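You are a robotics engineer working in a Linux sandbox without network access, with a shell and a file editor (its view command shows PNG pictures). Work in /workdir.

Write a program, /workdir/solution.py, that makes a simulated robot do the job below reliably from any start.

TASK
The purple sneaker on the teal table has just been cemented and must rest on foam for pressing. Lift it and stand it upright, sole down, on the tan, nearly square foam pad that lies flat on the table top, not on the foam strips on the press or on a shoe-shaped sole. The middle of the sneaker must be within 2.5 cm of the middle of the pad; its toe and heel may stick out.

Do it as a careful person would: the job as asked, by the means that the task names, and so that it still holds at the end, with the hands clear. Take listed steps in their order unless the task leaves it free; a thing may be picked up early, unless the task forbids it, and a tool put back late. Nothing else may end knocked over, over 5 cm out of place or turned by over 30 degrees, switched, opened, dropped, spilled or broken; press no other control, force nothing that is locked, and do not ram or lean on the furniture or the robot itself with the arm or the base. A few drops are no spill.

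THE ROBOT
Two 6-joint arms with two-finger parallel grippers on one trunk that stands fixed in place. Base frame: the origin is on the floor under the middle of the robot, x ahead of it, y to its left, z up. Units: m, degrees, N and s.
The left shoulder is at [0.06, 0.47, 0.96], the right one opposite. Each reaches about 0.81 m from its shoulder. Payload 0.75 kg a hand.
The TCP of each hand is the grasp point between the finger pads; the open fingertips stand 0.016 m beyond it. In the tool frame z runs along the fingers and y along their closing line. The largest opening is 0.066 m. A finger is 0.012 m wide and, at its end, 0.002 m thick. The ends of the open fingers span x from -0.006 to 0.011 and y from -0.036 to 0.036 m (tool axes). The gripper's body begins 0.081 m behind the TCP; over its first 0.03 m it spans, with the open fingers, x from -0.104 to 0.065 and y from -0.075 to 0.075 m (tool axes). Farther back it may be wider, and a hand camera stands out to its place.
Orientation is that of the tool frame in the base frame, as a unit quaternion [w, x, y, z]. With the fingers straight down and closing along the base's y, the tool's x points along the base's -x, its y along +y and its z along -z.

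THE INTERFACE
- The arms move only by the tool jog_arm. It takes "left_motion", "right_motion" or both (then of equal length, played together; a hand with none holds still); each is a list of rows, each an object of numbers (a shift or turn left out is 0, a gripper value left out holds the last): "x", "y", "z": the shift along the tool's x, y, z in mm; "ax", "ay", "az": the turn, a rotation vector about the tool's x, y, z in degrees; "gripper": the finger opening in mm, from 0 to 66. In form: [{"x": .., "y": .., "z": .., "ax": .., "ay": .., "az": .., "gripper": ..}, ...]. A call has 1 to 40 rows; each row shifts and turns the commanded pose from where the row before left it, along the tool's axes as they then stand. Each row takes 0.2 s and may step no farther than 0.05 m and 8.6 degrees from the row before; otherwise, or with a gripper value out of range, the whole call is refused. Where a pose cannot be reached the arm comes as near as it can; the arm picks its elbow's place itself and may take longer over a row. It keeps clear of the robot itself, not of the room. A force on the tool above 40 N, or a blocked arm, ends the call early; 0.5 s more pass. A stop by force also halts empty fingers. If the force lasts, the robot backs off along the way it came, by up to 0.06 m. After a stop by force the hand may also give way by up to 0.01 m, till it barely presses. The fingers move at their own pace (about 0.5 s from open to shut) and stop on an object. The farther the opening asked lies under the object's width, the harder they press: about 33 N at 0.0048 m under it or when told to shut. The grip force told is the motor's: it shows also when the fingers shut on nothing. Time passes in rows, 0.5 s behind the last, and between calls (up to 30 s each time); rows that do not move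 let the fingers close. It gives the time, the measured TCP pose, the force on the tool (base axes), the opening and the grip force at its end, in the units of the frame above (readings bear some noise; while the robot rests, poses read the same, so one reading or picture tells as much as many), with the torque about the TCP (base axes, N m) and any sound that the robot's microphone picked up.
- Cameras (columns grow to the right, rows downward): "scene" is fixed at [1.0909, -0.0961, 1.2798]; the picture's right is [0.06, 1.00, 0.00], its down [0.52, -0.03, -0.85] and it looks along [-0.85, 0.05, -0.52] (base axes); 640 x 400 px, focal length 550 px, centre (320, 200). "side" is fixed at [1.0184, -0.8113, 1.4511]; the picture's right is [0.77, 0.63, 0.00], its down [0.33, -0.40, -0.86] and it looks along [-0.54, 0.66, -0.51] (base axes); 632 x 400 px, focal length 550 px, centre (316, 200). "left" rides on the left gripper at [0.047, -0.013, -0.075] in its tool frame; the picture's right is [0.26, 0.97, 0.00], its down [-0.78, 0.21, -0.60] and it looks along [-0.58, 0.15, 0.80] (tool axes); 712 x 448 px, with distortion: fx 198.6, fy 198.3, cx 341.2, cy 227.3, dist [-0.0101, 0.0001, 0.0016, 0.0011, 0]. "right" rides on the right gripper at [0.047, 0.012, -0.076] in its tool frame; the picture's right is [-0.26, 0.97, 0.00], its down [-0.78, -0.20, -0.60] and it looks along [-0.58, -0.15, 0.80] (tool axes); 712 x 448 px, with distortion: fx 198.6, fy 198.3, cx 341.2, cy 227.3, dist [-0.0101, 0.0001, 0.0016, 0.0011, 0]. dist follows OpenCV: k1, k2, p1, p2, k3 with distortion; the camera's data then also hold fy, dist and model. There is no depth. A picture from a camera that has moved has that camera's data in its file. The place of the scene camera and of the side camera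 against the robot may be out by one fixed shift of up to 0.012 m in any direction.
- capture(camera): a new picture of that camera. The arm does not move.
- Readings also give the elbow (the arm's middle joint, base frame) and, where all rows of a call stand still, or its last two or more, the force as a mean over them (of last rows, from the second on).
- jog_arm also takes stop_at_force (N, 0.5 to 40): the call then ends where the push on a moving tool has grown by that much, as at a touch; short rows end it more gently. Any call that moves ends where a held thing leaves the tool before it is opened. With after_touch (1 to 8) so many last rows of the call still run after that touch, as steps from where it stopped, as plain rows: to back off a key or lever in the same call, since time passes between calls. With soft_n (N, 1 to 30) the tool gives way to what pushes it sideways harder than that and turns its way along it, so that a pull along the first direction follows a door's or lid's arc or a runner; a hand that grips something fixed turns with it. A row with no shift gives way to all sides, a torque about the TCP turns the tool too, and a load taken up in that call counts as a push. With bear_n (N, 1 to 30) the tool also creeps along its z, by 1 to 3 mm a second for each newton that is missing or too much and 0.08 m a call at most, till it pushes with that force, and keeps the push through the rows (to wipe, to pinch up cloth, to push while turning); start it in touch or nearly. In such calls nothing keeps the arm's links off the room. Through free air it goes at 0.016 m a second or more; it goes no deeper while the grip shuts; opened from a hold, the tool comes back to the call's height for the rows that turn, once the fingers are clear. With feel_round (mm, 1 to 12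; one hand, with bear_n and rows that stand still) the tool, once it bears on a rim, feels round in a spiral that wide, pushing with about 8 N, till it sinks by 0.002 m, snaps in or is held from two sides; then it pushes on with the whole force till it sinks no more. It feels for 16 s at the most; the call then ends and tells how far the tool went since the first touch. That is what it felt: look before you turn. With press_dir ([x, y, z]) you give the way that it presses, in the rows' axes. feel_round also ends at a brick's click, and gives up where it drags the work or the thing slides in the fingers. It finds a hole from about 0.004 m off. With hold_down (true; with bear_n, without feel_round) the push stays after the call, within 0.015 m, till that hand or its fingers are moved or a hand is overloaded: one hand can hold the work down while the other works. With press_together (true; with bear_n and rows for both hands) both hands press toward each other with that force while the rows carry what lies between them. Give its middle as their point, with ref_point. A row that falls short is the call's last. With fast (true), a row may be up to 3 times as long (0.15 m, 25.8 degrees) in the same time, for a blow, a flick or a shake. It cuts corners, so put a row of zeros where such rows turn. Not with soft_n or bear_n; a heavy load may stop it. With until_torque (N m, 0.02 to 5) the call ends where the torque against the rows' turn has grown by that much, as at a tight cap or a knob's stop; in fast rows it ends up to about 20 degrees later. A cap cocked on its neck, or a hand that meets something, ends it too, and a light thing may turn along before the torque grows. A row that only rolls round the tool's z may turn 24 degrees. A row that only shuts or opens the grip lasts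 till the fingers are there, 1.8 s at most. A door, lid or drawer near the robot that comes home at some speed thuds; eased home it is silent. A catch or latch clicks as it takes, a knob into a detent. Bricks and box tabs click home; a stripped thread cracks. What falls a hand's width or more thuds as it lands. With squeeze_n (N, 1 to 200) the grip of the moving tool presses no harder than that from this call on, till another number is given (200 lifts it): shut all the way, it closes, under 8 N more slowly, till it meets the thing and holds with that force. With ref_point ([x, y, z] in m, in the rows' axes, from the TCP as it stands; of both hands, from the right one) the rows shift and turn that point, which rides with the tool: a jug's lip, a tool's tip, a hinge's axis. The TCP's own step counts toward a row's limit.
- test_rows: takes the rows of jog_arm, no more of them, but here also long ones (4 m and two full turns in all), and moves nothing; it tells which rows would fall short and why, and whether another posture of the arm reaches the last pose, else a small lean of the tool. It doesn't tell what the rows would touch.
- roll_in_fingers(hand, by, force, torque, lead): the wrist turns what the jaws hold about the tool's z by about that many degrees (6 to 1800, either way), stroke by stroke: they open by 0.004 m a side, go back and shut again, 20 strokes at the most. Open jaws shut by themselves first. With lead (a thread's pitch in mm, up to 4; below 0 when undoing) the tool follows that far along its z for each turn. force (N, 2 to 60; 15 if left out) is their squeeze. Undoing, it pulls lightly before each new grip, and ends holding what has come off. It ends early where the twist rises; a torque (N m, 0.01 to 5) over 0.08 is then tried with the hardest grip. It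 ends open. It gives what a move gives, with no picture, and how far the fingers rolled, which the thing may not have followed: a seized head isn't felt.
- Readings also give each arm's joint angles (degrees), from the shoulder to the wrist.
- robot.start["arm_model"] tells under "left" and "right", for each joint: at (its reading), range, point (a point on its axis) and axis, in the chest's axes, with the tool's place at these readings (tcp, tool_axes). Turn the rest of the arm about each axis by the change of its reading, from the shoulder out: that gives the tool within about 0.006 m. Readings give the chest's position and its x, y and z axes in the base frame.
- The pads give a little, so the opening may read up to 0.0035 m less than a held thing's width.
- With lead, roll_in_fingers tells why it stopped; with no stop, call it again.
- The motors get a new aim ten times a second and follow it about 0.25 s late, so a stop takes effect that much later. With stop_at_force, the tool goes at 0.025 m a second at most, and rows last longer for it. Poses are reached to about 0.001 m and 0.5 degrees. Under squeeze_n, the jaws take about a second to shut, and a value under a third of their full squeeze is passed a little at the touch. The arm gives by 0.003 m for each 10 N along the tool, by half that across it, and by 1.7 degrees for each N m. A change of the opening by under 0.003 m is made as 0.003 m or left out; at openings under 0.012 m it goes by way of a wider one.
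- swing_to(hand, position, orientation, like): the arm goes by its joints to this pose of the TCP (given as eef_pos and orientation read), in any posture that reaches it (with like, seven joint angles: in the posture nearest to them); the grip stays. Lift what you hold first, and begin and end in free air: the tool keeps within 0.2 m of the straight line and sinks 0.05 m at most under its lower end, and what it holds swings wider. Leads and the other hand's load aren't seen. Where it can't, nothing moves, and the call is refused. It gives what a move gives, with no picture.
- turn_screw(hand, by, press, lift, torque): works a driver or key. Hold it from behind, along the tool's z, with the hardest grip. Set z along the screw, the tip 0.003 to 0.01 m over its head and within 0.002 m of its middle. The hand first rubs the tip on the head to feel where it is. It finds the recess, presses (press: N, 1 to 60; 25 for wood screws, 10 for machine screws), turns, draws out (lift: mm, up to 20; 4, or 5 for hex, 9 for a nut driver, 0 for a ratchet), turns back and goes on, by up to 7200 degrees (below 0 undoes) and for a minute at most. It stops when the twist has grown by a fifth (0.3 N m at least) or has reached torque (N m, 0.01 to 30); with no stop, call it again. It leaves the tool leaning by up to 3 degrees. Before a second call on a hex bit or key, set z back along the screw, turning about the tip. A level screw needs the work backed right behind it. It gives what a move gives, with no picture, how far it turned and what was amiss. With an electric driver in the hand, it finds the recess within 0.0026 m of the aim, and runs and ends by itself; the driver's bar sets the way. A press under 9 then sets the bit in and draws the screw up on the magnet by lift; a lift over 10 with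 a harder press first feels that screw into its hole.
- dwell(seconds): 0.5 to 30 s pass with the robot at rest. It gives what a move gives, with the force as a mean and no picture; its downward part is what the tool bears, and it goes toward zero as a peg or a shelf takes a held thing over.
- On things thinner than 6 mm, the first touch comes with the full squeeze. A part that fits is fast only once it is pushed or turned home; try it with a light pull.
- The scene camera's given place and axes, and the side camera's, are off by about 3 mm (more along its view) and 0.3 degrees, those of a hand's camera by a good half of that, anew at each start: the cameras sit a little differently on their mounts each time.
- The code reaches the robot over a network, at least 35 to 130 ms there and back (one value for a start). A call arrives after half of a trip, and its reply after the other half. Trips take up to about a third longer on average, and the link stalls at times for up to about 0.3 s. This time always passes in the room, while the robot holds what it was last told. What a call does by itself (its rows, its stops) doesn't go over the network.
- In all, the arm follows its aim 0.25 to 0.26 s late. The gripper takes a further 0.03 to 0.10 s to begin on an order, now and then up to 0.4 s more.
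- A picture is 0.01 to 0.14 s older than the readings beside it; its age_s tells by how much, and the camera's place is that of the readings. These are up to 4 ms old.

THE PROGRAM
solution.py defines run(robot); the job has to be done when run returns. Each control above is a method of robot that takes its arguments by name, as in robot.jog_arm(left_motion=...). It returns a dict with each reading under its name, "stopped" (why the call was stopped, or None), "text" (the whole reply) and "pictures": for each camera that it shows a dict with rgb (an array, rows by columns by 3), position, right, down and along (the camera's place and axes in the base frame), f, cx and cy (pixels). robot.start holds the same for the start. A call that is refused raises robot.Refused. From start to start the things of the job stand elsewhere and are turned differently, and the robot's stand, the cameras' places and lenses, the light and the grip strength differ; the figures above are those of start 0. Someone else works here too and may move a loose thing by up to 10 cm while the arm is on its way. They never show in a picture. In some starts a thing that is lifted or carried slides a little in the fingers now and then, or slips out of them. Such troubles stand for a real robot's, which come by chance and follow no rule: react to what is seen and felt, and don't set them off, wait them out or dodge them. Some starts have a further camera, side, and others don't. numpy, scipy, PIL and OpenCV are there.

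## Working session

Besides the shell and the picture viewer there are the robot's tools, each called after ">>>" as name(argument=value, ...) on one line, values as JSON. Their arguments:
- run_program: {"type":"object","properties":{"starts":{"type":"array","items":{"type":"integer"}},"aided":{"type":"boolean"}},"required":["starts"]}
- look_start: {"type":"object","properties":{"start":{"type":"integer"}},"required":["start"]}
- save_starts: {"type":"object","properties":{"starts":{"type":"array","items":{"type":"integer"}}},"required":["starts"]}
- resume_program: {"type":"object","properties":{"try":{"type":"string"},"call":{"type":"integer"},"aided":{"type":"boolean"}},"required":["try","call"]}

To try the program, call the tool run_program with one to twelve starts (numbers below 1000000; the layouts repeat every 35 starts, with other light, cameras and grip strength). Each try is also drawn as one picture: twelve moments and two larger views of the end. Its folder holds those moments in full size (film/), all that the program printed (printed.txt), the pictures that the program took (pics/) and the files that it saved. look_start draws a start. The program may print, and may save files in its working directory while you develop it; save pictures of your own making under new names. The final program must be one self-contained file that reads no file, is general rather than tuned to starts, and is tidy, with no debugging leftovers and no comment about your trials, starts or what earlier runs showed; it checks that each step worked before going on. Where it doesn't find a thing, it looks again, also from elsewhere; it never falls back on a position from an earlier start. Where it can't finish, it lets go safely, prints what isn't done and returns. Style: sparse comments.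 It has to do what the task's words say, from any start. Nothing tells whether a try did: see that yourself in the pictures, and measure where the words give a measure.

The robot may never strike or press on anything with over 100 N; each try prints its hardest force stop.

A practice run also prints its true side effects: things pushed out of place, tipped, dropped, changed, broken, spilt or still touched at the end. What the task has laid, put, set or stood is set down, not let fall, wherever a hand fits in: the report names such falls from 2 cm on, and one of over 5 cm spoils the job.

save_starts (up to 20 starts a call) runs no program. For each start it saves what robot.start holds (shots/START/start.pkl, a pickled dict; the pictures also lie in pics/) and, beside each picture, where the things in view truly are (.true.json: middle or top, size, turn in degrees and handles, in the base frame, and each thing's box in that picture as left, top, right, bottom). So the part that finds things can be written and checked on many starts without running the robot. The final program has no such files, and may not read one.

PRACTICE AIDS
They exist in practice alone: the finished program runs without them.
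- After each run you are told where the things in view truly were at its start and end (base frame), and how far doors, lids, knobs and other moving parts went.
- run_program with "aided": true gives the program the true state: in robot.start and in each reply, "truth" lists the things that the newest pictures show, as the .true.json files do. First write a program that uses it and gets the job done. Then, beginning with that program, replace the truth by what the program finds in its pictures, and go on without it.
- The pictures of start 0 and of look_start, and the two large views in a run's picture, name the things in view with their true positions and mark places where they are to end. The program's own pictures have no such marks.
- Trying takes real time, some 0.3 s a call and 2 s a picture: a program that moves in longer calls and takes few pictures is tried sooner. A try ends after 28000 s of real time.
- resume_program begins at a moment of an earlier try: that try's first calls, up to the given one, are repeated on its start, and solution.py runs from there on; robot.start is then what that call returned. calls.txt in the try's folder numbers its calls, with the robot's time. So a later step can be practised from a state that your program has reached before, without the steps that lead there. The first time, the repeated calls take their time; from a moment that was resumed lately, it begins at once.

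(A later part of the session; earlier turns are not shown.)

```bash
cd /workdir; for s in 8 24 0; do echo == $s; grep -h -E "^(HELD|PLAN|Try|SET|Done)|short|stopp|sound" runs/013_start$s/debug.txt | cut -c1-200; done
```

```text
== 8
PLAN right wall 0.028 turned False lean 10 -> [360.  20.] yaw 45 final False
HELD 3 right grip [-33.4  24.9  57.3] toe down -3.2 roll -4.2 sag 5 low -11 w 0.0046 21.0 TRUE tilt 5 rise 4
HELD 4 right grip [-33.4  23.7  52.9] toe down 3.4 roll -6.6 sag 8 low 42 w 0.0045 21.2 TRUE tilt 5 rise 52
PLAN right wall 0.028 turned False lean 10 -> [400.  40.] yaw 48 final False
HELD 5 right grip [-34.3  22.2  51.1] toe down 4.3 roll -9.8 sag 10 low 36 w 0.0043 21.4 TRUE tilt 6 rise 48
HELD 6 right grip [-34.6  20.9  51. ] toe down 4.4 roll -11.3 sag 11 low 33 w 0.0043 20.6 TRUE tilt 6 rise 46
SET DOWN grip [-34.6  20.9  51. ]
HELD 7 right grip [-34.5  20.3  50.3] toe down 1.3 roll -9.5 sag 7 low -3 w 0.0045 21.4 TRUE tilt 3 rise 4
PLAN left wall 0.028 turned True lean 10 -> [348.4 227.5] yaw 60 final True
HELD 11 left grip [-35.3  26.4  52.4] toe down -0.4 roll 1.9 sag 2 low -3 w 0.0048 21.0 TRUE tilt 3 rise 2
HELD 12 left grip [-34.6  25.4  79.2] toe down 1.7 roll 0.5 sag 3 low 15 w 0.007 21.0 TRUE tilt 4 rise 20
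Trying again: the sneaker has slid in the fingers
SET DOWN grip [-34.6  25.4  79.2]
  t91.2 left rows 2 {'stop_at_force': 15}  F [11.5, -21.0, -0.1] w 0.007 f 21.0 stopped in row 2 (left hand): the force on the tool changed by as much as was asked; the commanded pose now lies on the 
HELD 13 left grip [-35.   24.7  80.5] toe down -1.0 roll 0.6 sag 2 low -4 w 0.0069 20.4 TRUE tilt 3 rise 3
PLAN left wall 0.028 turned True lean 0 -> [348.1 226. ] yaw 64 final True
HELD 17 left grip [-45.4  28.1  48.5] toe down 0.9 roll 4.2 sag 6 low -3 w 0.0046 20.8 TRUE tilt 3 rise 2
HELD 18 left grip [-46.9  26.8  51.7] toe down 7.8 roll 1.2 sag 17 low 21 w 0.0046 20.8 TRUE tilt 8 rise 33
PLAN left wall 0.028 turned True lean 0 -> [346.8 227.1] yaw 59 final True
HELD 19 left grip [-46.5  25.7  52. ] toe down 8.2 roll -2.8 sag 18 low 28 w 0.0046 21.0 TRUE tilt 8 rise 41
HELD 20 left grip [-46.7  24.1  53. ] toe down 8.7 roll -5.7 sag 18 low 26 w 0.0045 21.0 TRUE tilt 9 rise 44
HELD 21 left grip [-46.2  24.   48.3] toe down 8.4 roll 0.6 sag 19 low 37 w 0.0045 20.7 TRUE tilt 9 rise 50
HELD 22 left grip [-46.3  25.   41.2] toe down 8.1 roll 7.6 sag 25 low 33 w 0.0045 20.9 TRUE tilt 9 rise 45
Trying again: the sneaker has slid in the fingers
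SET DOWN grip [-46.3  25.   41.2]
  t150.4 left rows 2 {'stop_at_force': 15}  F [0.3, -0.3, -1.7] w 0.0045 f 20.8 stopped in row 2 (left hand): the force on the tool changed by as much as was asked; the commanded pose now lies on the 
  t152.4 left rows 1 {'stop_at_force': 15}  F [-1.8, 1.5, 1.7] w 0.0045 f 21.2 stopped in row 1 (left hand): the force on the tool changed by as much as was asked; the commanded pose now lies on the r
HELD 23 left grip [-45.8  26.   42.8] toe down 0.8 roll 5.1 sag 6 low 10 w 0.0045 21.2 TRUE tilt 3 rise 12
PLAN left wall 0.028 turned True lean 10 -> [345.  228.3] yaw 60 final True
HELD 27 left grip [-36.   27.3  46.6] toe down 1.2 roll 5.4 sag 8 low 11 w 0.0045 21.4 TRUE tilt 3 rise 14
HELD 28 left grip [-34.4  27.1  74.5] toe down -1.9 roll 5.0 sag 7 low 7 w 0.0083 0.5 TRUE tilt 1 rise 13
PLAN left wall 0.028 turned True lean 10 -> [344.7 228.5] yaw 64 final True
  t197.6 left rows 3   F [0.9, -1.1, -0.1] w 0.0 f 16.8 stopped in row 3 (left hand): the held thing left the tool; the commanded pose is now the measured one 
Trying again: the sneaker slipped out of the fingers
PLAN left wall 0.028 turned True lean 10 -> [341.1 233.7] yaw 66 final True
HELD 32 left grip [-37.9  25.5  48. ] toe down -0.3 roll 4.7 sag 4 low 12 w 0.0046 21.1 TRUE tilt 3 rise 13
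HELD 33 left grip [-36.2  24.5  50.1] toe down 1.1 roll 4.6 sag 6 low 34 w 0.0043 21.3 TRUE tilt 3 rise 38
PLAN left wall 0.028 turned True lean 10 -> [341.2 233.9] yaw 71 final True
HELD 34 left grip [-36.1  25.1  47.9] toe down -0.5 roll 3.2 sag 5 low 43 w 0.0043 21.2 TRUE tilt 4 rise 44
SET DOWN grip [-36.1  25.1  47.9]
HELD 35 left grip [-38.1  24.7  48.9] toe down -0.3 roll 2.8 sag 5 low 11 w 0.0046 20.9 TRUE tilt 4 rise 12
Done: the sneaker stands on the pad, 9 mm from its middle.
== 24
PLAN right wall 0.028 turned False lean 10 -> [300.  60.] yaw 90 final False
HELD 3 right grip [-35.7  26.2  51.7] toe down -0.9 roll -0.4 sag 1 low -1 w 0.004 33.2 TRUE tilt 5 rise 4
HELD 4 right grip [-32.6  24.5  85.6] toe down 6.7 roll -0.6 sag 11 low -0 w 0.0072 32.5 TRUE tilt 8 rise 11
Trying again: the sneaker has slid in the fingers
SET DOWN grip [-32.6  24.5  85.6]
HELD 5 right grip [-29.8  23.4  85.9] toe down -1.6 roll -0.3 sag 2 low -6 w 0.0063 33.0 TRUE tilt 4 rise 3
PLAN right wall 0.028 turned False lean 10 -> [320.  40.] yaw 95 final False
HELD 9 right grip [-36.   27.2  54.4] toe down -2.5 roll -1.0 sag 4 low -7 w 0.0038 32.8 TRUE tilt 5 rise 4
HELD 10 right grip [-37.2  27.   76.2] toe down 11.5 roll 1.6 sag 25 low -1 w 0.0068 32.6 TRUE tilt 12 rise 17
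Trying again: the sneaker has slid in the fingers
SET DOWN grip [-37.2  27.   76.2]
HELD 11 right grip [-34.4  25.9  78.9] toe down -1.3 roll 2.1 sag 4 low -7 w 0.0061 33.4 TRUE tilt 2 rise 2
PLAN right wall 0.028 turned False lean 10 -> [320.  60.] yaw 100 final False
HELD 15 right grip [-36.   26.6  51.5] toe down -1.4 roll -0.6 sag 2 low -2 w 0.0038 32.7 TRUE tilt 6 rise 4
HELD 16 right grip [-34.2  25.5  50.4] toe down -0.1 roll -1.9 sag 0 low 47 w 0.0036 32.6 TRUE tilt 5 rise 50
PLAN right wall 0.028 turned False lean 10 -> [300.  60.] yaw 89 final False
HELD 17 right grip [-38.5  24.2  53.9] toe down 1.1 roll -6.4 sag 2 low 35 w 0.0036 33.2 TRUE tilt 5 rise 42
HELD 18 right grip [-39.   21.9  58.5] toe down 1.0 roll -14.8 sag 5 low 31 w 0.0036 32.9 TRUE tilt 6 rise 46
HELD 19 right grip [-41.5  19.5  62.4] toe down 5.3 roll -19.5 sag 16 low 23 w 0.0036 32.6 TRUE tilt 7 rise 47
HELD 20 right grip [-41.5  16.5  64.2] toe down 5.2 roll -22.5 sag 17 low 26 w 0.0036 32.8 TRUE tilt 7 rise 53
SET DOWN grip [-41.5  16.5  64.2]
  t148.2 right rows 2 {'stop_at_force': 15}  F [4.9, 10.4, -1.5] w 0.0036 f 33.3 stopped in row 1 (right hand): the force on the tool changed by as much as was asked; the commanded pose now lies on th
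HELD 21 right grip [-41.8  15.   62.4] toe down 4.3 roll -20.3 sag 16 low -15 w 0.0038 33.2 TRUE tilt 5 rise 8
PLAN left wall 0.028 turned True lean 0 -> [451.9 247.8] yaw 91 final True
HELD 25 left grip [-45.8  26.2  50.8] toe down 1.4 roll -3.2 sag 3 low -0 w 0.0047 33.1 TRUE tilt 3 rise 2
HELD 26 left grip [-46.3  24.4  52.7] toe down 1.3 roll -8.2 sag 2 low 41 w 0.0046 33.3 TRUE tilt 4 rise 46
PLAN left wall 0.028 turned True lean 0 -> [452.2 247.3] yaw 95 final True
HELD 27 left grip [-46.9  23.2  54.4] toe down 0.3 roll -10.2 sag 4 low 38 w 0.0046 33.3 TRUE tilt 4 rise 45
HELD 28 left grip [-46.1  22.3  52. ] toe down 6.4 roll -10.9 sag 16 low 31 w 0.0047 33.1 TRUE tilt 8 rise 43
HELD 29 left grip [-46.7  21.8  48.7] toe down 5.8 roll -10.7 sag 15 low 34 w 0.0046 32.9 TRUE tilt 9 rise 42
HELD 30 left grip [-47.   21.3  46.6] toe down 4.4 roll -6.4 sag 10 low 37 w 0.0044 32.6 TRUE tilt 9 rise 37
HELD 31 left grip [-48.4  20.7  48.2] toe down 5.2 roll -5.2 sag 12 low 29 w 0.0044 32.7 TRUE tilt 9 rise 32
SET DOWN grip [-48.4  20.7  48.2]
  t204.7 left rows 2 {'stop_at_force': 15}  F [-1.7, 0.4, -1.3] w 0.0046 f 33.0 stopped in row 2 (left hand): the force on the tool changed by as much as was asked; the commanded pose now lies on the 
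  t206.7 left rows 1 {'stop_at_force': 15}  F [-9.5, 6.9, 0.5] w 0.0046 f 32.7 stopped in row 1 (left hand): the force on the tool changed by as much as was asked; the commanded pose now lies on the r
HELD 32 left grip [-51.2  21.1  48.1] toe down -3.5 roll -0.6 sag 5 low 11 w 0.0046 32.7 TRUE tilt 3 rise 14
Done: the sneaker stands on the pad, 7 mm from its middle.
== 0
PLAN right wall 0.028 turned False lean 10 -> [303.4 113.5] yaw 125 final True
HELD 3 right grip [-39.4  27.5  46.3] toe down -1.1 roll -2.9 sag 1 low 2 w 0.0036 32.9 TRUE tilt 5 rise 4
HELD 4 right grip [-37.2  26.9  45.9] toe down -1.3 roll -5.3 sag 2 low 43 w 0.0034 33.3 TRUE tilt 5 rise 44
Trying again: the hand can't carry the sneaker on
SET DOWN grip [-37.2  26.9  45.9]
  t43.2 right rows 4 {'stop_at_force': 15}  F [9.7, 5.3, -4.1] w 0.0034 f 32.7 stopped in row 2 (right hand): the force on the tool changed by as much as was asked; the commanded pose now lies on the 
  t46.3 right rows 3 {'stop_at_force': 15}  F [-4.8, -3.5, -2.5] w 0.0034 f 33.3 stopped in row 3 (right hand): the force on the tool changed by as much as was asked; the commanded pose now lies on th
HELD 5 right grip [-39.1  25.4  51.2] toe down -0.2 roll -10.4 sag 2 low -2 w 0.0037 33.0 TRUE tilt 5 rise 5
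PLAN right wall 0.028 turned True lean 0 -> [ 500. -100.] yaw 128 final False
HELD 9 right grip [-47.7  26.7  51.3] toe down 0.6 roll -11.2 sag 3 low -3 w 0.0043 32.7 TRUE tilt 3 rise 2
HELD 10 right grip [-45.1  25.3  47.5] toe down -4.0 roll -7.8 sag 5 low 41 w 0.0042 33.0 TRUE tilt 3 rise 44
PLAN right wall 0.028 turned True lean 0 -> [500. -80.] yaw 115 final False
HELD 11 right grip [-48.9  25.   49.3] toe down -0.3 roll -1.9 sag 1 low 42 w 0.0042 33.0 TRUE tilt 4 rise 41
SET DOWN grip [-48.9  25.   49.3]
  t97.4 right rows 4 {'stop_at_force': 15}  F [1.0, 0.8, -2.6] w 0.0042 f 32.9 stopped in row 4 (right hand): the force on the tool changed by as much as was asked; the commanded pose now lies on the 
HELD 12 right grip [-48.9  24.9  49.5] toe down -0.7 roll 0.3 sag 2 low 2 w 0.0042 33.1 TRUE tilt 4 rise 3
PLAN right wall 0.028 turned False lean 20 -> [304.6 113.8] yaw 128 final True
  t129.7 right rows 5 {'stop_at_force': 15}  F [11.5, 6.9, -1.6] w 0.04 f 0.0 stopped in row 3 (right hand): the force on the tool changed by as much as was asked; the commanded pose now lies on the r
  t131.7 right rows 3 {'stop_at_force': 15}  F [-3.9, -1.0, -2.5] w 0.04 f 0.1 stopped in row 2 (right hand): the force on the tool changed by as much as was asked; the commanded pose now lies on the 
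  t133.7 right rows 2 {'stop_at_force': 15}  F [-8.5, -3.8, -2.5] w 0.04 f 0.0 stopped in row 2 (right hand): the force on the tool changed by as much as was asked; the commanded pose now lies on the 
Trying again: the fingers met something on their way into the collar
PLAN right wall 0.028 turned False lean 20 -> [305.2 113.2] yaw 128 final True
  t167.9 right rows 5 {'stop_at_force': 15}  F [-5.7, -2.1, -1.5] w 0.04 f 0.1 stopped in row 4 (right hand): the force on the tool changed by as much as was asked; the commanded pose now lies on the 
HELD 19 right grip [-33.5  24.   56.7] toe down -0.7 roll -8.4 sag 1 low -4 w 0.006 33.0 TRUE tilt 3 rise 2
HELD 20 right grip [-32.3  22.9  49.2] toe down 3.3 roll -1.3 sag 6 low 45 w 0.0053 33.2 TRUE tilt 6 rise 41
PLAN right wall 0.028 turned False lean 20 -> [305.3 113.3] yaw 121 final True
HELD 21 right grip [-31.9  22.8  50. ] toe down 2.5 roll -4.2 sag 4 low 39 w 0.0053 33.1 TRUE tilt 7 rise 36
HELD 22 right grip [-36.   22.6  55.5] toe down 7.7 roll -3.1 sag 15 low 21 w 0.0053 33.2 TRUE tilt 7 rise 33
HELD 23 right grip [-36.5  22.6  53.8] toe down 7.6 roll -2.2 sag 15 low 33 w 0.0053 33.4 TRUE tilt 7 rise 44
HELD 24 right grip [-37.1  22.5  55.7] toe down 7.9 roll -1.9 sag 15 low 28 w 0.0053 33.4 TRUE tilt 8 rise 40
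HELD 25 right grip [-36.6  23.1  56.4] toe down 8.7 roll -0.7 sag 17 low 28 w 0.0053 33.0 TRUE tilt 8 rise 44
HELD 26 right grip [-39.5  24.2  58. ] toe down 9.6 roll 5.0 sag 24 low 22 w 0.0053 32.5 TRUE tilt 8 rise 44
Trying again: the sneaker has slid in the fingers
SET DOWN grip [-39.5  24.2  58. ]
HELD 27 right grip [-37.   26.5  53.1] toe down 2.8 roll 9.3 sag 16 low 2 w 0.0051 32.6 TRUE tilt 2 rise 15
PLAN left wall 0.028 turned True lean 0 -> [305.7 113.2] yaw 134 final True
HELD 31 left grip [-45.5  30.3  48. ] toe down -0.3 roll -1.9 sag 0 low 14 w 0.0045 32.6 TRUE tilt 2 rise 12
HELD 32 left grip [-49.6  28.5  47.6] toe down 0.6 roll 2.8 sag 3 low 41 w 0.0043 32.9 TRUE tilt 4 rise 41
PLAN left wall 0.028 turned True lean 0 -> [304.1 114. ] yaw 128 final True
HELD 33 left grip [-49.2  27.5  46. ] toe down 0.3 roll 3.9 sag 4 low 45 w 0.0043 33.1 TRUE tilt 3 rise 44
SET DOWN grip [-49.2  27.5  46. ]
  t252.6 left rows 3 {'stop_at_force': 15}  F [3.7, -5.3, -1.3] w 0.0043 f 32.3 stopped in row 3 (left hand): the force on the tool changed by as much as was asked; the commanded pose now lies on the 
  t254.9 left rows 1 {'stop_at_force': 15}  F [-0.1, 2.7, 1.1] w 0.0043 f 33.5 stopped in row 1 (left hand): the force on the tool changed by as much as was asked; the commanded pose now lies on the r
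HELD 34 left grip [-51.   27.5  46.5] toe down -1.0 roll 5.0 sag 7 low 8 w 0.0043 33.5 TRUE tilt 3 rise 12
Done: the sneaker stands on the pad, 2 mm from its middle.
```

```bash
cd /workdir && tail -62 runs/013_start34/debug.txt | cut -c1-250 | grep -v fuse
```

```text
     slide to [ 301. -118.  802.] err [ 1.8 -1.4 -0.6] 0.4deg
LOOK held [True, True] | pad [328.7  99.7 710.9] yaw 61.4 tilt 0.4 ERR [-0.3  1.7  0.9] -0.6 truetilt 0 | sneaker [332.7 -82.  755. ] yaw 92.8 tilt 6.0 ERR [-6.4 -3.9  4.7] -2.2 truetilt 5
HELD 6 right grip [-37.1  27.   48.4] toe down 1.5 roll -5.8 sag 3 low 38 w 0.0042 32.9 TRUE tilt 5 rise 40
  t52.0 left rows 6   F [12.2, -8.0, 3.3] w 0.066 f 0.1  
     swing to [ 329.  269. 1021.] err [-1.9 -1.6  0.1] 0.4deg
  t53.4 right rows 4   F [-9.6, -16.2, 0.3] w 0.0042 f 33.4  
     slide to [300. -68. 804.] err [-1.5 -0.8 -0.2] 0.2deg
LOOK held [True, True] | pad [328.8  99.8 711.1] yaw 61.5 tilt 0.4 ERR [-0.2  1.9  1.1] -0.5 truetilt 0 | sneaker [327.7 -30.1 758.6] yaw 92.8 tilt 5.1 ERR [-6.5 -2.4  6.4] -3.2 truetilt 5
HELD 7 right grip [-38.1  27.5  46.7] toe down 1.0 roll -5.0 sag 2 low 43 w 0.0042 33.4 TRUE tilt 5 rise 42
  t56.1 left rows 4   F [12.3, -6.4, 2.3] w 0.066 f 0.1  
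     swing to [ 329.  319. 1021.] err [0.5 0.9 0. ] 0.2deg
  t57.6 right rows 4   F [-8.9, -18.2, -0.5] w 0.0042 f 32.9  
     slide to [300. -20. 802.] err [ 0.4  0.2 -1.7] 0.1deg
LOOK held [True, True] | pad [328.9  99.7 711.2] yaw 61.6 tilt 0.4 ERR [-0.1  1.7  1.2] -0.4 truetilt 0 | sneaker [330.2  18.1 753. ] yaw 93.8 tilt 5.5 ERR [-6.4 -3.8  3.7] -2.2 truetilt 5
HELD 8 right grip [-36.8  28.2  49.3] toe down 1.7 roll -5.2 sag 3 low 37 w 0.0042 32.9 TRUE tilt 5 rise 39
  t60.5 right rows 4   F [-10.8, -22.9, -0.8] w 0.0042 f 33.1  
     slide to [298.  32. 805.] err [-1.4 -1.6  0.7] 0.3deg
LOOK held [True, True] | pad [328.9  99.7 711.2] yaw 61.6 tilt 0.3 ERR [-0.1  1.7  1.2] -0.4 truetilt 0 | sneaker [330.8  68.5 756.8] yaw 93.5 tilt 9.0 ERR [-5.8 -2.7  3.2] -2.5 truetilt 5
HELD 9 right grip [-36.9  28.4  52.9] toe down 1.5 roll -8.9 sag 4 low 37 w 0.0042 33.1 TRUE tilt 5 rise 43
  t64.0 left rows 7   F [12.8, -3.0, 1.6] w 0.066 f 0.1  
     swing to [ 329.  400. 1022.] err [ 0.9 -1.9  0.4] 0.6deg
  t65.2 right rows 3   F [-12.1, -27.5, 0.3] w 0.0042 f 33.2  
     slide to [295.  62. 808.] err [ 1.3 -0.5  0.6] 0.2deg
LOOK held [True, True] | pad [329.1  99.5 711.2] yaw 61.6 tilt 0.3 ERR [0.1 1.5 1.2] -0.4 truetilt 0 | sneaker [328.6  99.6 760.8] yaw 92.7 tilt 6.4 ERR [-5.8 -3.7  3.5] -2.3 truetilt 5
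HELD 10 right grip [-37.2  29.1  51. ] toe down 1.2 roll -6.3 sag 2 low 44 w 0.0042 33.2 TRUE tilt 5 rise 47
SET DOWN grip [-37.2  29.1  51. ]
  t67.4 right rows 1   F [2.1, 6.1, 3.3] w 0.0042 f 33.5  
     slide to [297.  62. 801.] err [1.1 1.5 2.3] 0.5deg
  t69.5 right rows 3 {'stop_at_force': 15}  F [-2.4, -8.1, 8.9] w 0.0043 f 32.9  
     slide to [301.  61. 771.] err [1.3 1.1 4. ] 0.9deg
LOOK held [True, True] | pad [329.2  99.4 711.2] yaw 61.5 tilt 0.3 ERR [0.2 1.4 2.2] -0.5 truetilt 0 | sneaker [334.5 101.2 728.7] yaw 92.3 tilt 3.9 ERR [-4.9 -1.9  3.6] -3.7 truetilt 5
HELD 11 right grip [-37.9  30.1  49.1] toe down -0.0 roll -3.9 sag 1 low 15 w 0.0043 32.9 TRUE tilt 5 rise 15
  t72.7 right rows 1  grip 40 F [-3.9, -8.9, -0.5] w 0.0401 f 0.0  
  t75.3 right rows 10   F [-0.3, -2.5, -10.4] w 0.0401 f 0.0  
     slide to [304.  36. 909.] err [-2.3  1.6 -8.2] 1.4deg
  t76.3 right rows 1  grip 66 F [2.6, 5.0, -6.4] w 0.066 f 0.1  
  t81.2 right rows 21   F [13.0, 8.1, 3.7] w 0.066 f 0.1  
     swing to [ 330. -270. 1040.] err [-2.2 -1.5  1.2] 1.5deg
  t83.8 left rows 10   F [-10.0, 7.5, -5.5] w 0.066 f 0.2  
     swing to [ 330.  270. 1040.] err [ 2.5  2.5 -3.3] 0.5deg
LOOK [True, True] | pad [329.   99.2 711.8] yaw 61.5 tilt 0.3 ERR [-0.   1.2  1.8] -0.5 truetilt 0 | sneaker [341.3 103.9 726.8] yaw 94.3 tilt 1.2 ERR [0.8 0.  4.8] 0.3 truetilt 0
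Done: the sneaker stands on the pad, 13 mm from its middle.
```

```bash
cd /workdir && grep -v fuse runs/013_start0/debug.txt | awk '/t3[5-9]\./,/t5[2-9]\./' | cut -c1-330 | head -30; echo ......; grep -v fuse runs/013_start0/debug.txt | awk '/t11[5-9]\./,/t13[6-9]\./' | cut -c1-330 | head -40;  echo ......; grep -v fuse runs/013_start0/debug.txt | tail -32 | cut -c1-330
```

```text
  t37.8 left rows 16   F [-14.5, 13.2, -6.1] w 0.066 f 0.1  
     swing to [ 420.  141. 1017.] err [ 3.2 -1.3 -2. ] 0.8deg
  t39.0 right rows 3   F [1.0, 0.7, -11.7] w 0.0034 f 32.9  
     slide to [ 521. -207.  798.] err [-0.9 -2.8 -8.4] 1.0deg
  t39.8 right rows 1   F [12.0, 4.3, -10.8] w 0.0034 f 33.3  
     slide to [ 521. -207.  798.] err [-1.5  2.2  0.2] 0.3deg
LOOK held [True, True] | pad [304.3 115.3 707.1] yaw 86.6 tilt 0.3 ERR [-2.7  1.3 -2.9] 0.6 truetilt 0 | sneaker [ 511.6 -156.8  755.3] yaw 140.0 tilt 5.4 ERR [-3.5 -5.9  1.1] -1.0 truetilt 5
HELD 4 right grip [-37.2  26.9  45.9] toe down -1.3 roll -5.3 sag 2 low 43 w 0.0034 33.3 TRUE tilt 5 rise 44
Trying again: the hand can't carry the sneaker on
SET DOWN grip [-37.2  26.9  45.9]
  t42.0 right rows 1   F [3.8, 2.3, 2.5] w 0.0034 f 33.0  
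     slide to [ 521. -204.  790.] err [1.3 1.7 6.1] 1.0deg
  t43.2 right rows 4 {'stop_at_force': 15}  F [9.7, 5.3, -4.1] w 0.0034 f 32.7 stopped in row 2 (right hand): the force on the tool changed by as much as was asked; the commanded pose now lies on the row's line, as far along as the tool got 
     slide to [ 523. -201.  750.] err [-2.1 -3.  34.4] 0.3deg
  t44.1 right rows 1   F [-15.9, -8.5, 2.3] w 0.0034 f 32.9  
     slide to [ 521. -203.  777.] err [2.1 0.5 7.4] 0.6deg
  t46.3 right rows 3 {'stop_at_force': 15}  F [-4.8, -3.5, -2.5] w 0.0034 f 33.3 stopped in row 3 (right hand): the force on the tool changed by as much as was asked; the commanded pose now lies on the row's line, as far along as the tool got 
     slide to [ 523. -201.  750.] err [0.3 0.9 9.9] 0.8deg
  t47.1 right rows 1   F [-21.6, -10.5, 4.2] w 0.0034 f 33.1  
     slide to [ 523. -201.  756.] err [0.2 0.7 3.1] 0.4deg
  t48.2 right rows 1 {'stop_at_force': 15}  F [-14.6, -6.5, 13.8] w 0.0037 f 33.0  
     slide to [ 523. -201.  750.] err [2.4 3.2 8.2] 1.0deg
LOOK held [True, True] | pad [304.3 115.1 707.2] yaw 86.6 tilt 0.3 ERR [-2.7  1.1 -2.8] 0.6 truetilt 0 | sneaker [ 515.9 -146.8  712.7] yaw 141.5 tilt 10.4 ERR [-5.4 -4.8 -3.1] -1.5 truetilt 5
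HELD 5 right grip [-39.1  25.4  51.2] toe down -0.2 roll -10.4 sag 2 low -2 w 0.0037 33.0 TRUE tilt 5 rise 5
  t50.5 right rows 1  grip 40 F [-0.2, -0.1, 5.2] w 0.0398 f 0.0  
  t53.3 right rows 11   F [0.4, 0.5, -8.3] w 0.0398 f 0.1  
......
......
  t244.1 right rows 4   F [11.7, 8.0, 1.8] w 0.066 f 0.1  
     swing to [ 321. -260. 1021.] err [-2.9  1.1  0.9] 0.5deg
  t245.3 left rows 3   F [6.5, -10.0, -10.9] w 0.0043 f 32.8  
     slide to [323.  40. 803.] err [-1.8  5.4 -7.9] 1.7deg
  t246.1 left rows 1   F [-0.4, 2.4, -10.1] w 0.0043 f 32.9  
     slide to [323.  40. 803.] err [ 1.  -1.4 -0.4] 0.6deg
LOOK held [True, True] | pad [304.1 114.  709.9] yaw 86.9 tilt 0.5 ERR [-2.8  0.1 -0.1] 0.9 truetilt 0 | sneaker [314.9  93.4 752.7] yaw 127.8 tilt 2.9 ERR [-2.4  1.2  1.6] -0.2 truetilt 4
HELD 32 left grip [-49.6  28.5  47.6] toe down 0.6 roll 2.8 sag 3 low 41 w 0.0043 32.9 TRUE tilt 4 rise 41
PLAN left wall 0.028 turned True lean 0 -> [304.1 114. ] yaw 128 final True
  t248.6 left rows 2   F [11.0, -19.3, -8.4] w 0.0043 f 33.1  
     slide to [314.  59. 802.] err [ 1.6 -1.3  3.3] 0.9deg
LOOK held [True, True] | pad [304.2 114.4 710. ] yaw 86.9 tilt 0.5 ERR [-2.8  0.4  0. ] 0.9 truetilt 0 | sneaker [303.7 111.2 757.5] yaw 129.1 tilt 3.9 ERR [-2.9 -0.5  3.3] 1.1 truetilt 3
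HELD 33 left grip [-49.2  27.5  46. ] toe down 0.3 roll 3.9 sag 4 low 45 w 0.0043 33.1 TRUE tilt 3 rise 44
SET DOWN grip [-49.2  27.5  46. ]
  t250.7 left rows 1   F [1.1, 0.1, 2.4] w 0.0043 f 32.8  
     slide to [315.  57. 797.] err [ 1.2 -1.2  4.1] 0.6deg
  t252.6 left rows 3 {'stop_at_force': 15}  F [3.7, -5.3, -1.3] w 0.0043 f 32.3 stopped in row 3 (left hand): the force on the tool changed by as much as was asked; the commanded pose now lies on the row's line, as far along as the tool got 
     slide to [313.  56. 766.] err [1.2 0.7 8.6] 0.4deg
  t253.6 left rows 1   F [-0.6, 3.4, 3.5] w 0.0043 f 32.8  
     slide to [314.  56. 771.] err [-0.8 -2.6  3. ] 0.6deg
  t254.9 left rows 1 {'stop_at_force': 15}  F [-0.1, 2.7, 1.1] w 0.0043 f 33.5 stopped in row 1 (left hand): the force on the tool changed by as much as was asked; the commanded pose now lies on the row's line, as far along as the tool got 
     slide to [313.  56. 766.] err [-0.1 -1.   6. ] 0.3deg
LOOK held [True, True] | pad [304.2 113.9 709.8] yaw 86.9 tilt 0.6 ERR [-2.8 -0.   1.8] 0.9 truetilt 1 | sneaker [298.9 109.8 723.9] yaw 128.9 tilt 5.1 ERR [-4.2  0.8  1.7] -0.1 truetilt 3
HELD 34 left grip [-51.   27.5  46.5] toe down -1.0 roll 5.0 sag 7 low 8 w 0.0043 33.5 TRUE tilt 3 rise 12
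  t257.0 left rows 1  grip 40 F [1.7, -4.5, 0.3] w 0.0404 f 0.0  
  t259.7 left rows 10   F [-1.6, 2.4, -8.6] w 0.0404 f 0.0  
     slide to [313.  56. 910.] err [0.  2.  0.5] 0.2deg
  t260.7 left rows 1  grip 66 F [-1.3, 2.6, -9.1] w 0.066 f 0.1  
  t264.5 left rows 16   F [13.0, -7.3, 4.8] w 0.066 f 0.0  
     swing to [ 330.  270. 1040.] err [-1.9  0.3  1.1] 1.1deg
LOOK [True, True] | pad [304.3 115.1 710.3] yaw 87.0 tilt 0.5 ERR [-2.7  1.2  0.3] 1.0 truetilt 0 | sneaker [305.6 114.1 721.8] yaw 129.2 tilt 2.5 ERR [-0.3  1.4  0.8] 0.2 truetilt 0
Done: the sneaker stands on the pad, 2 mm from its middle.
```

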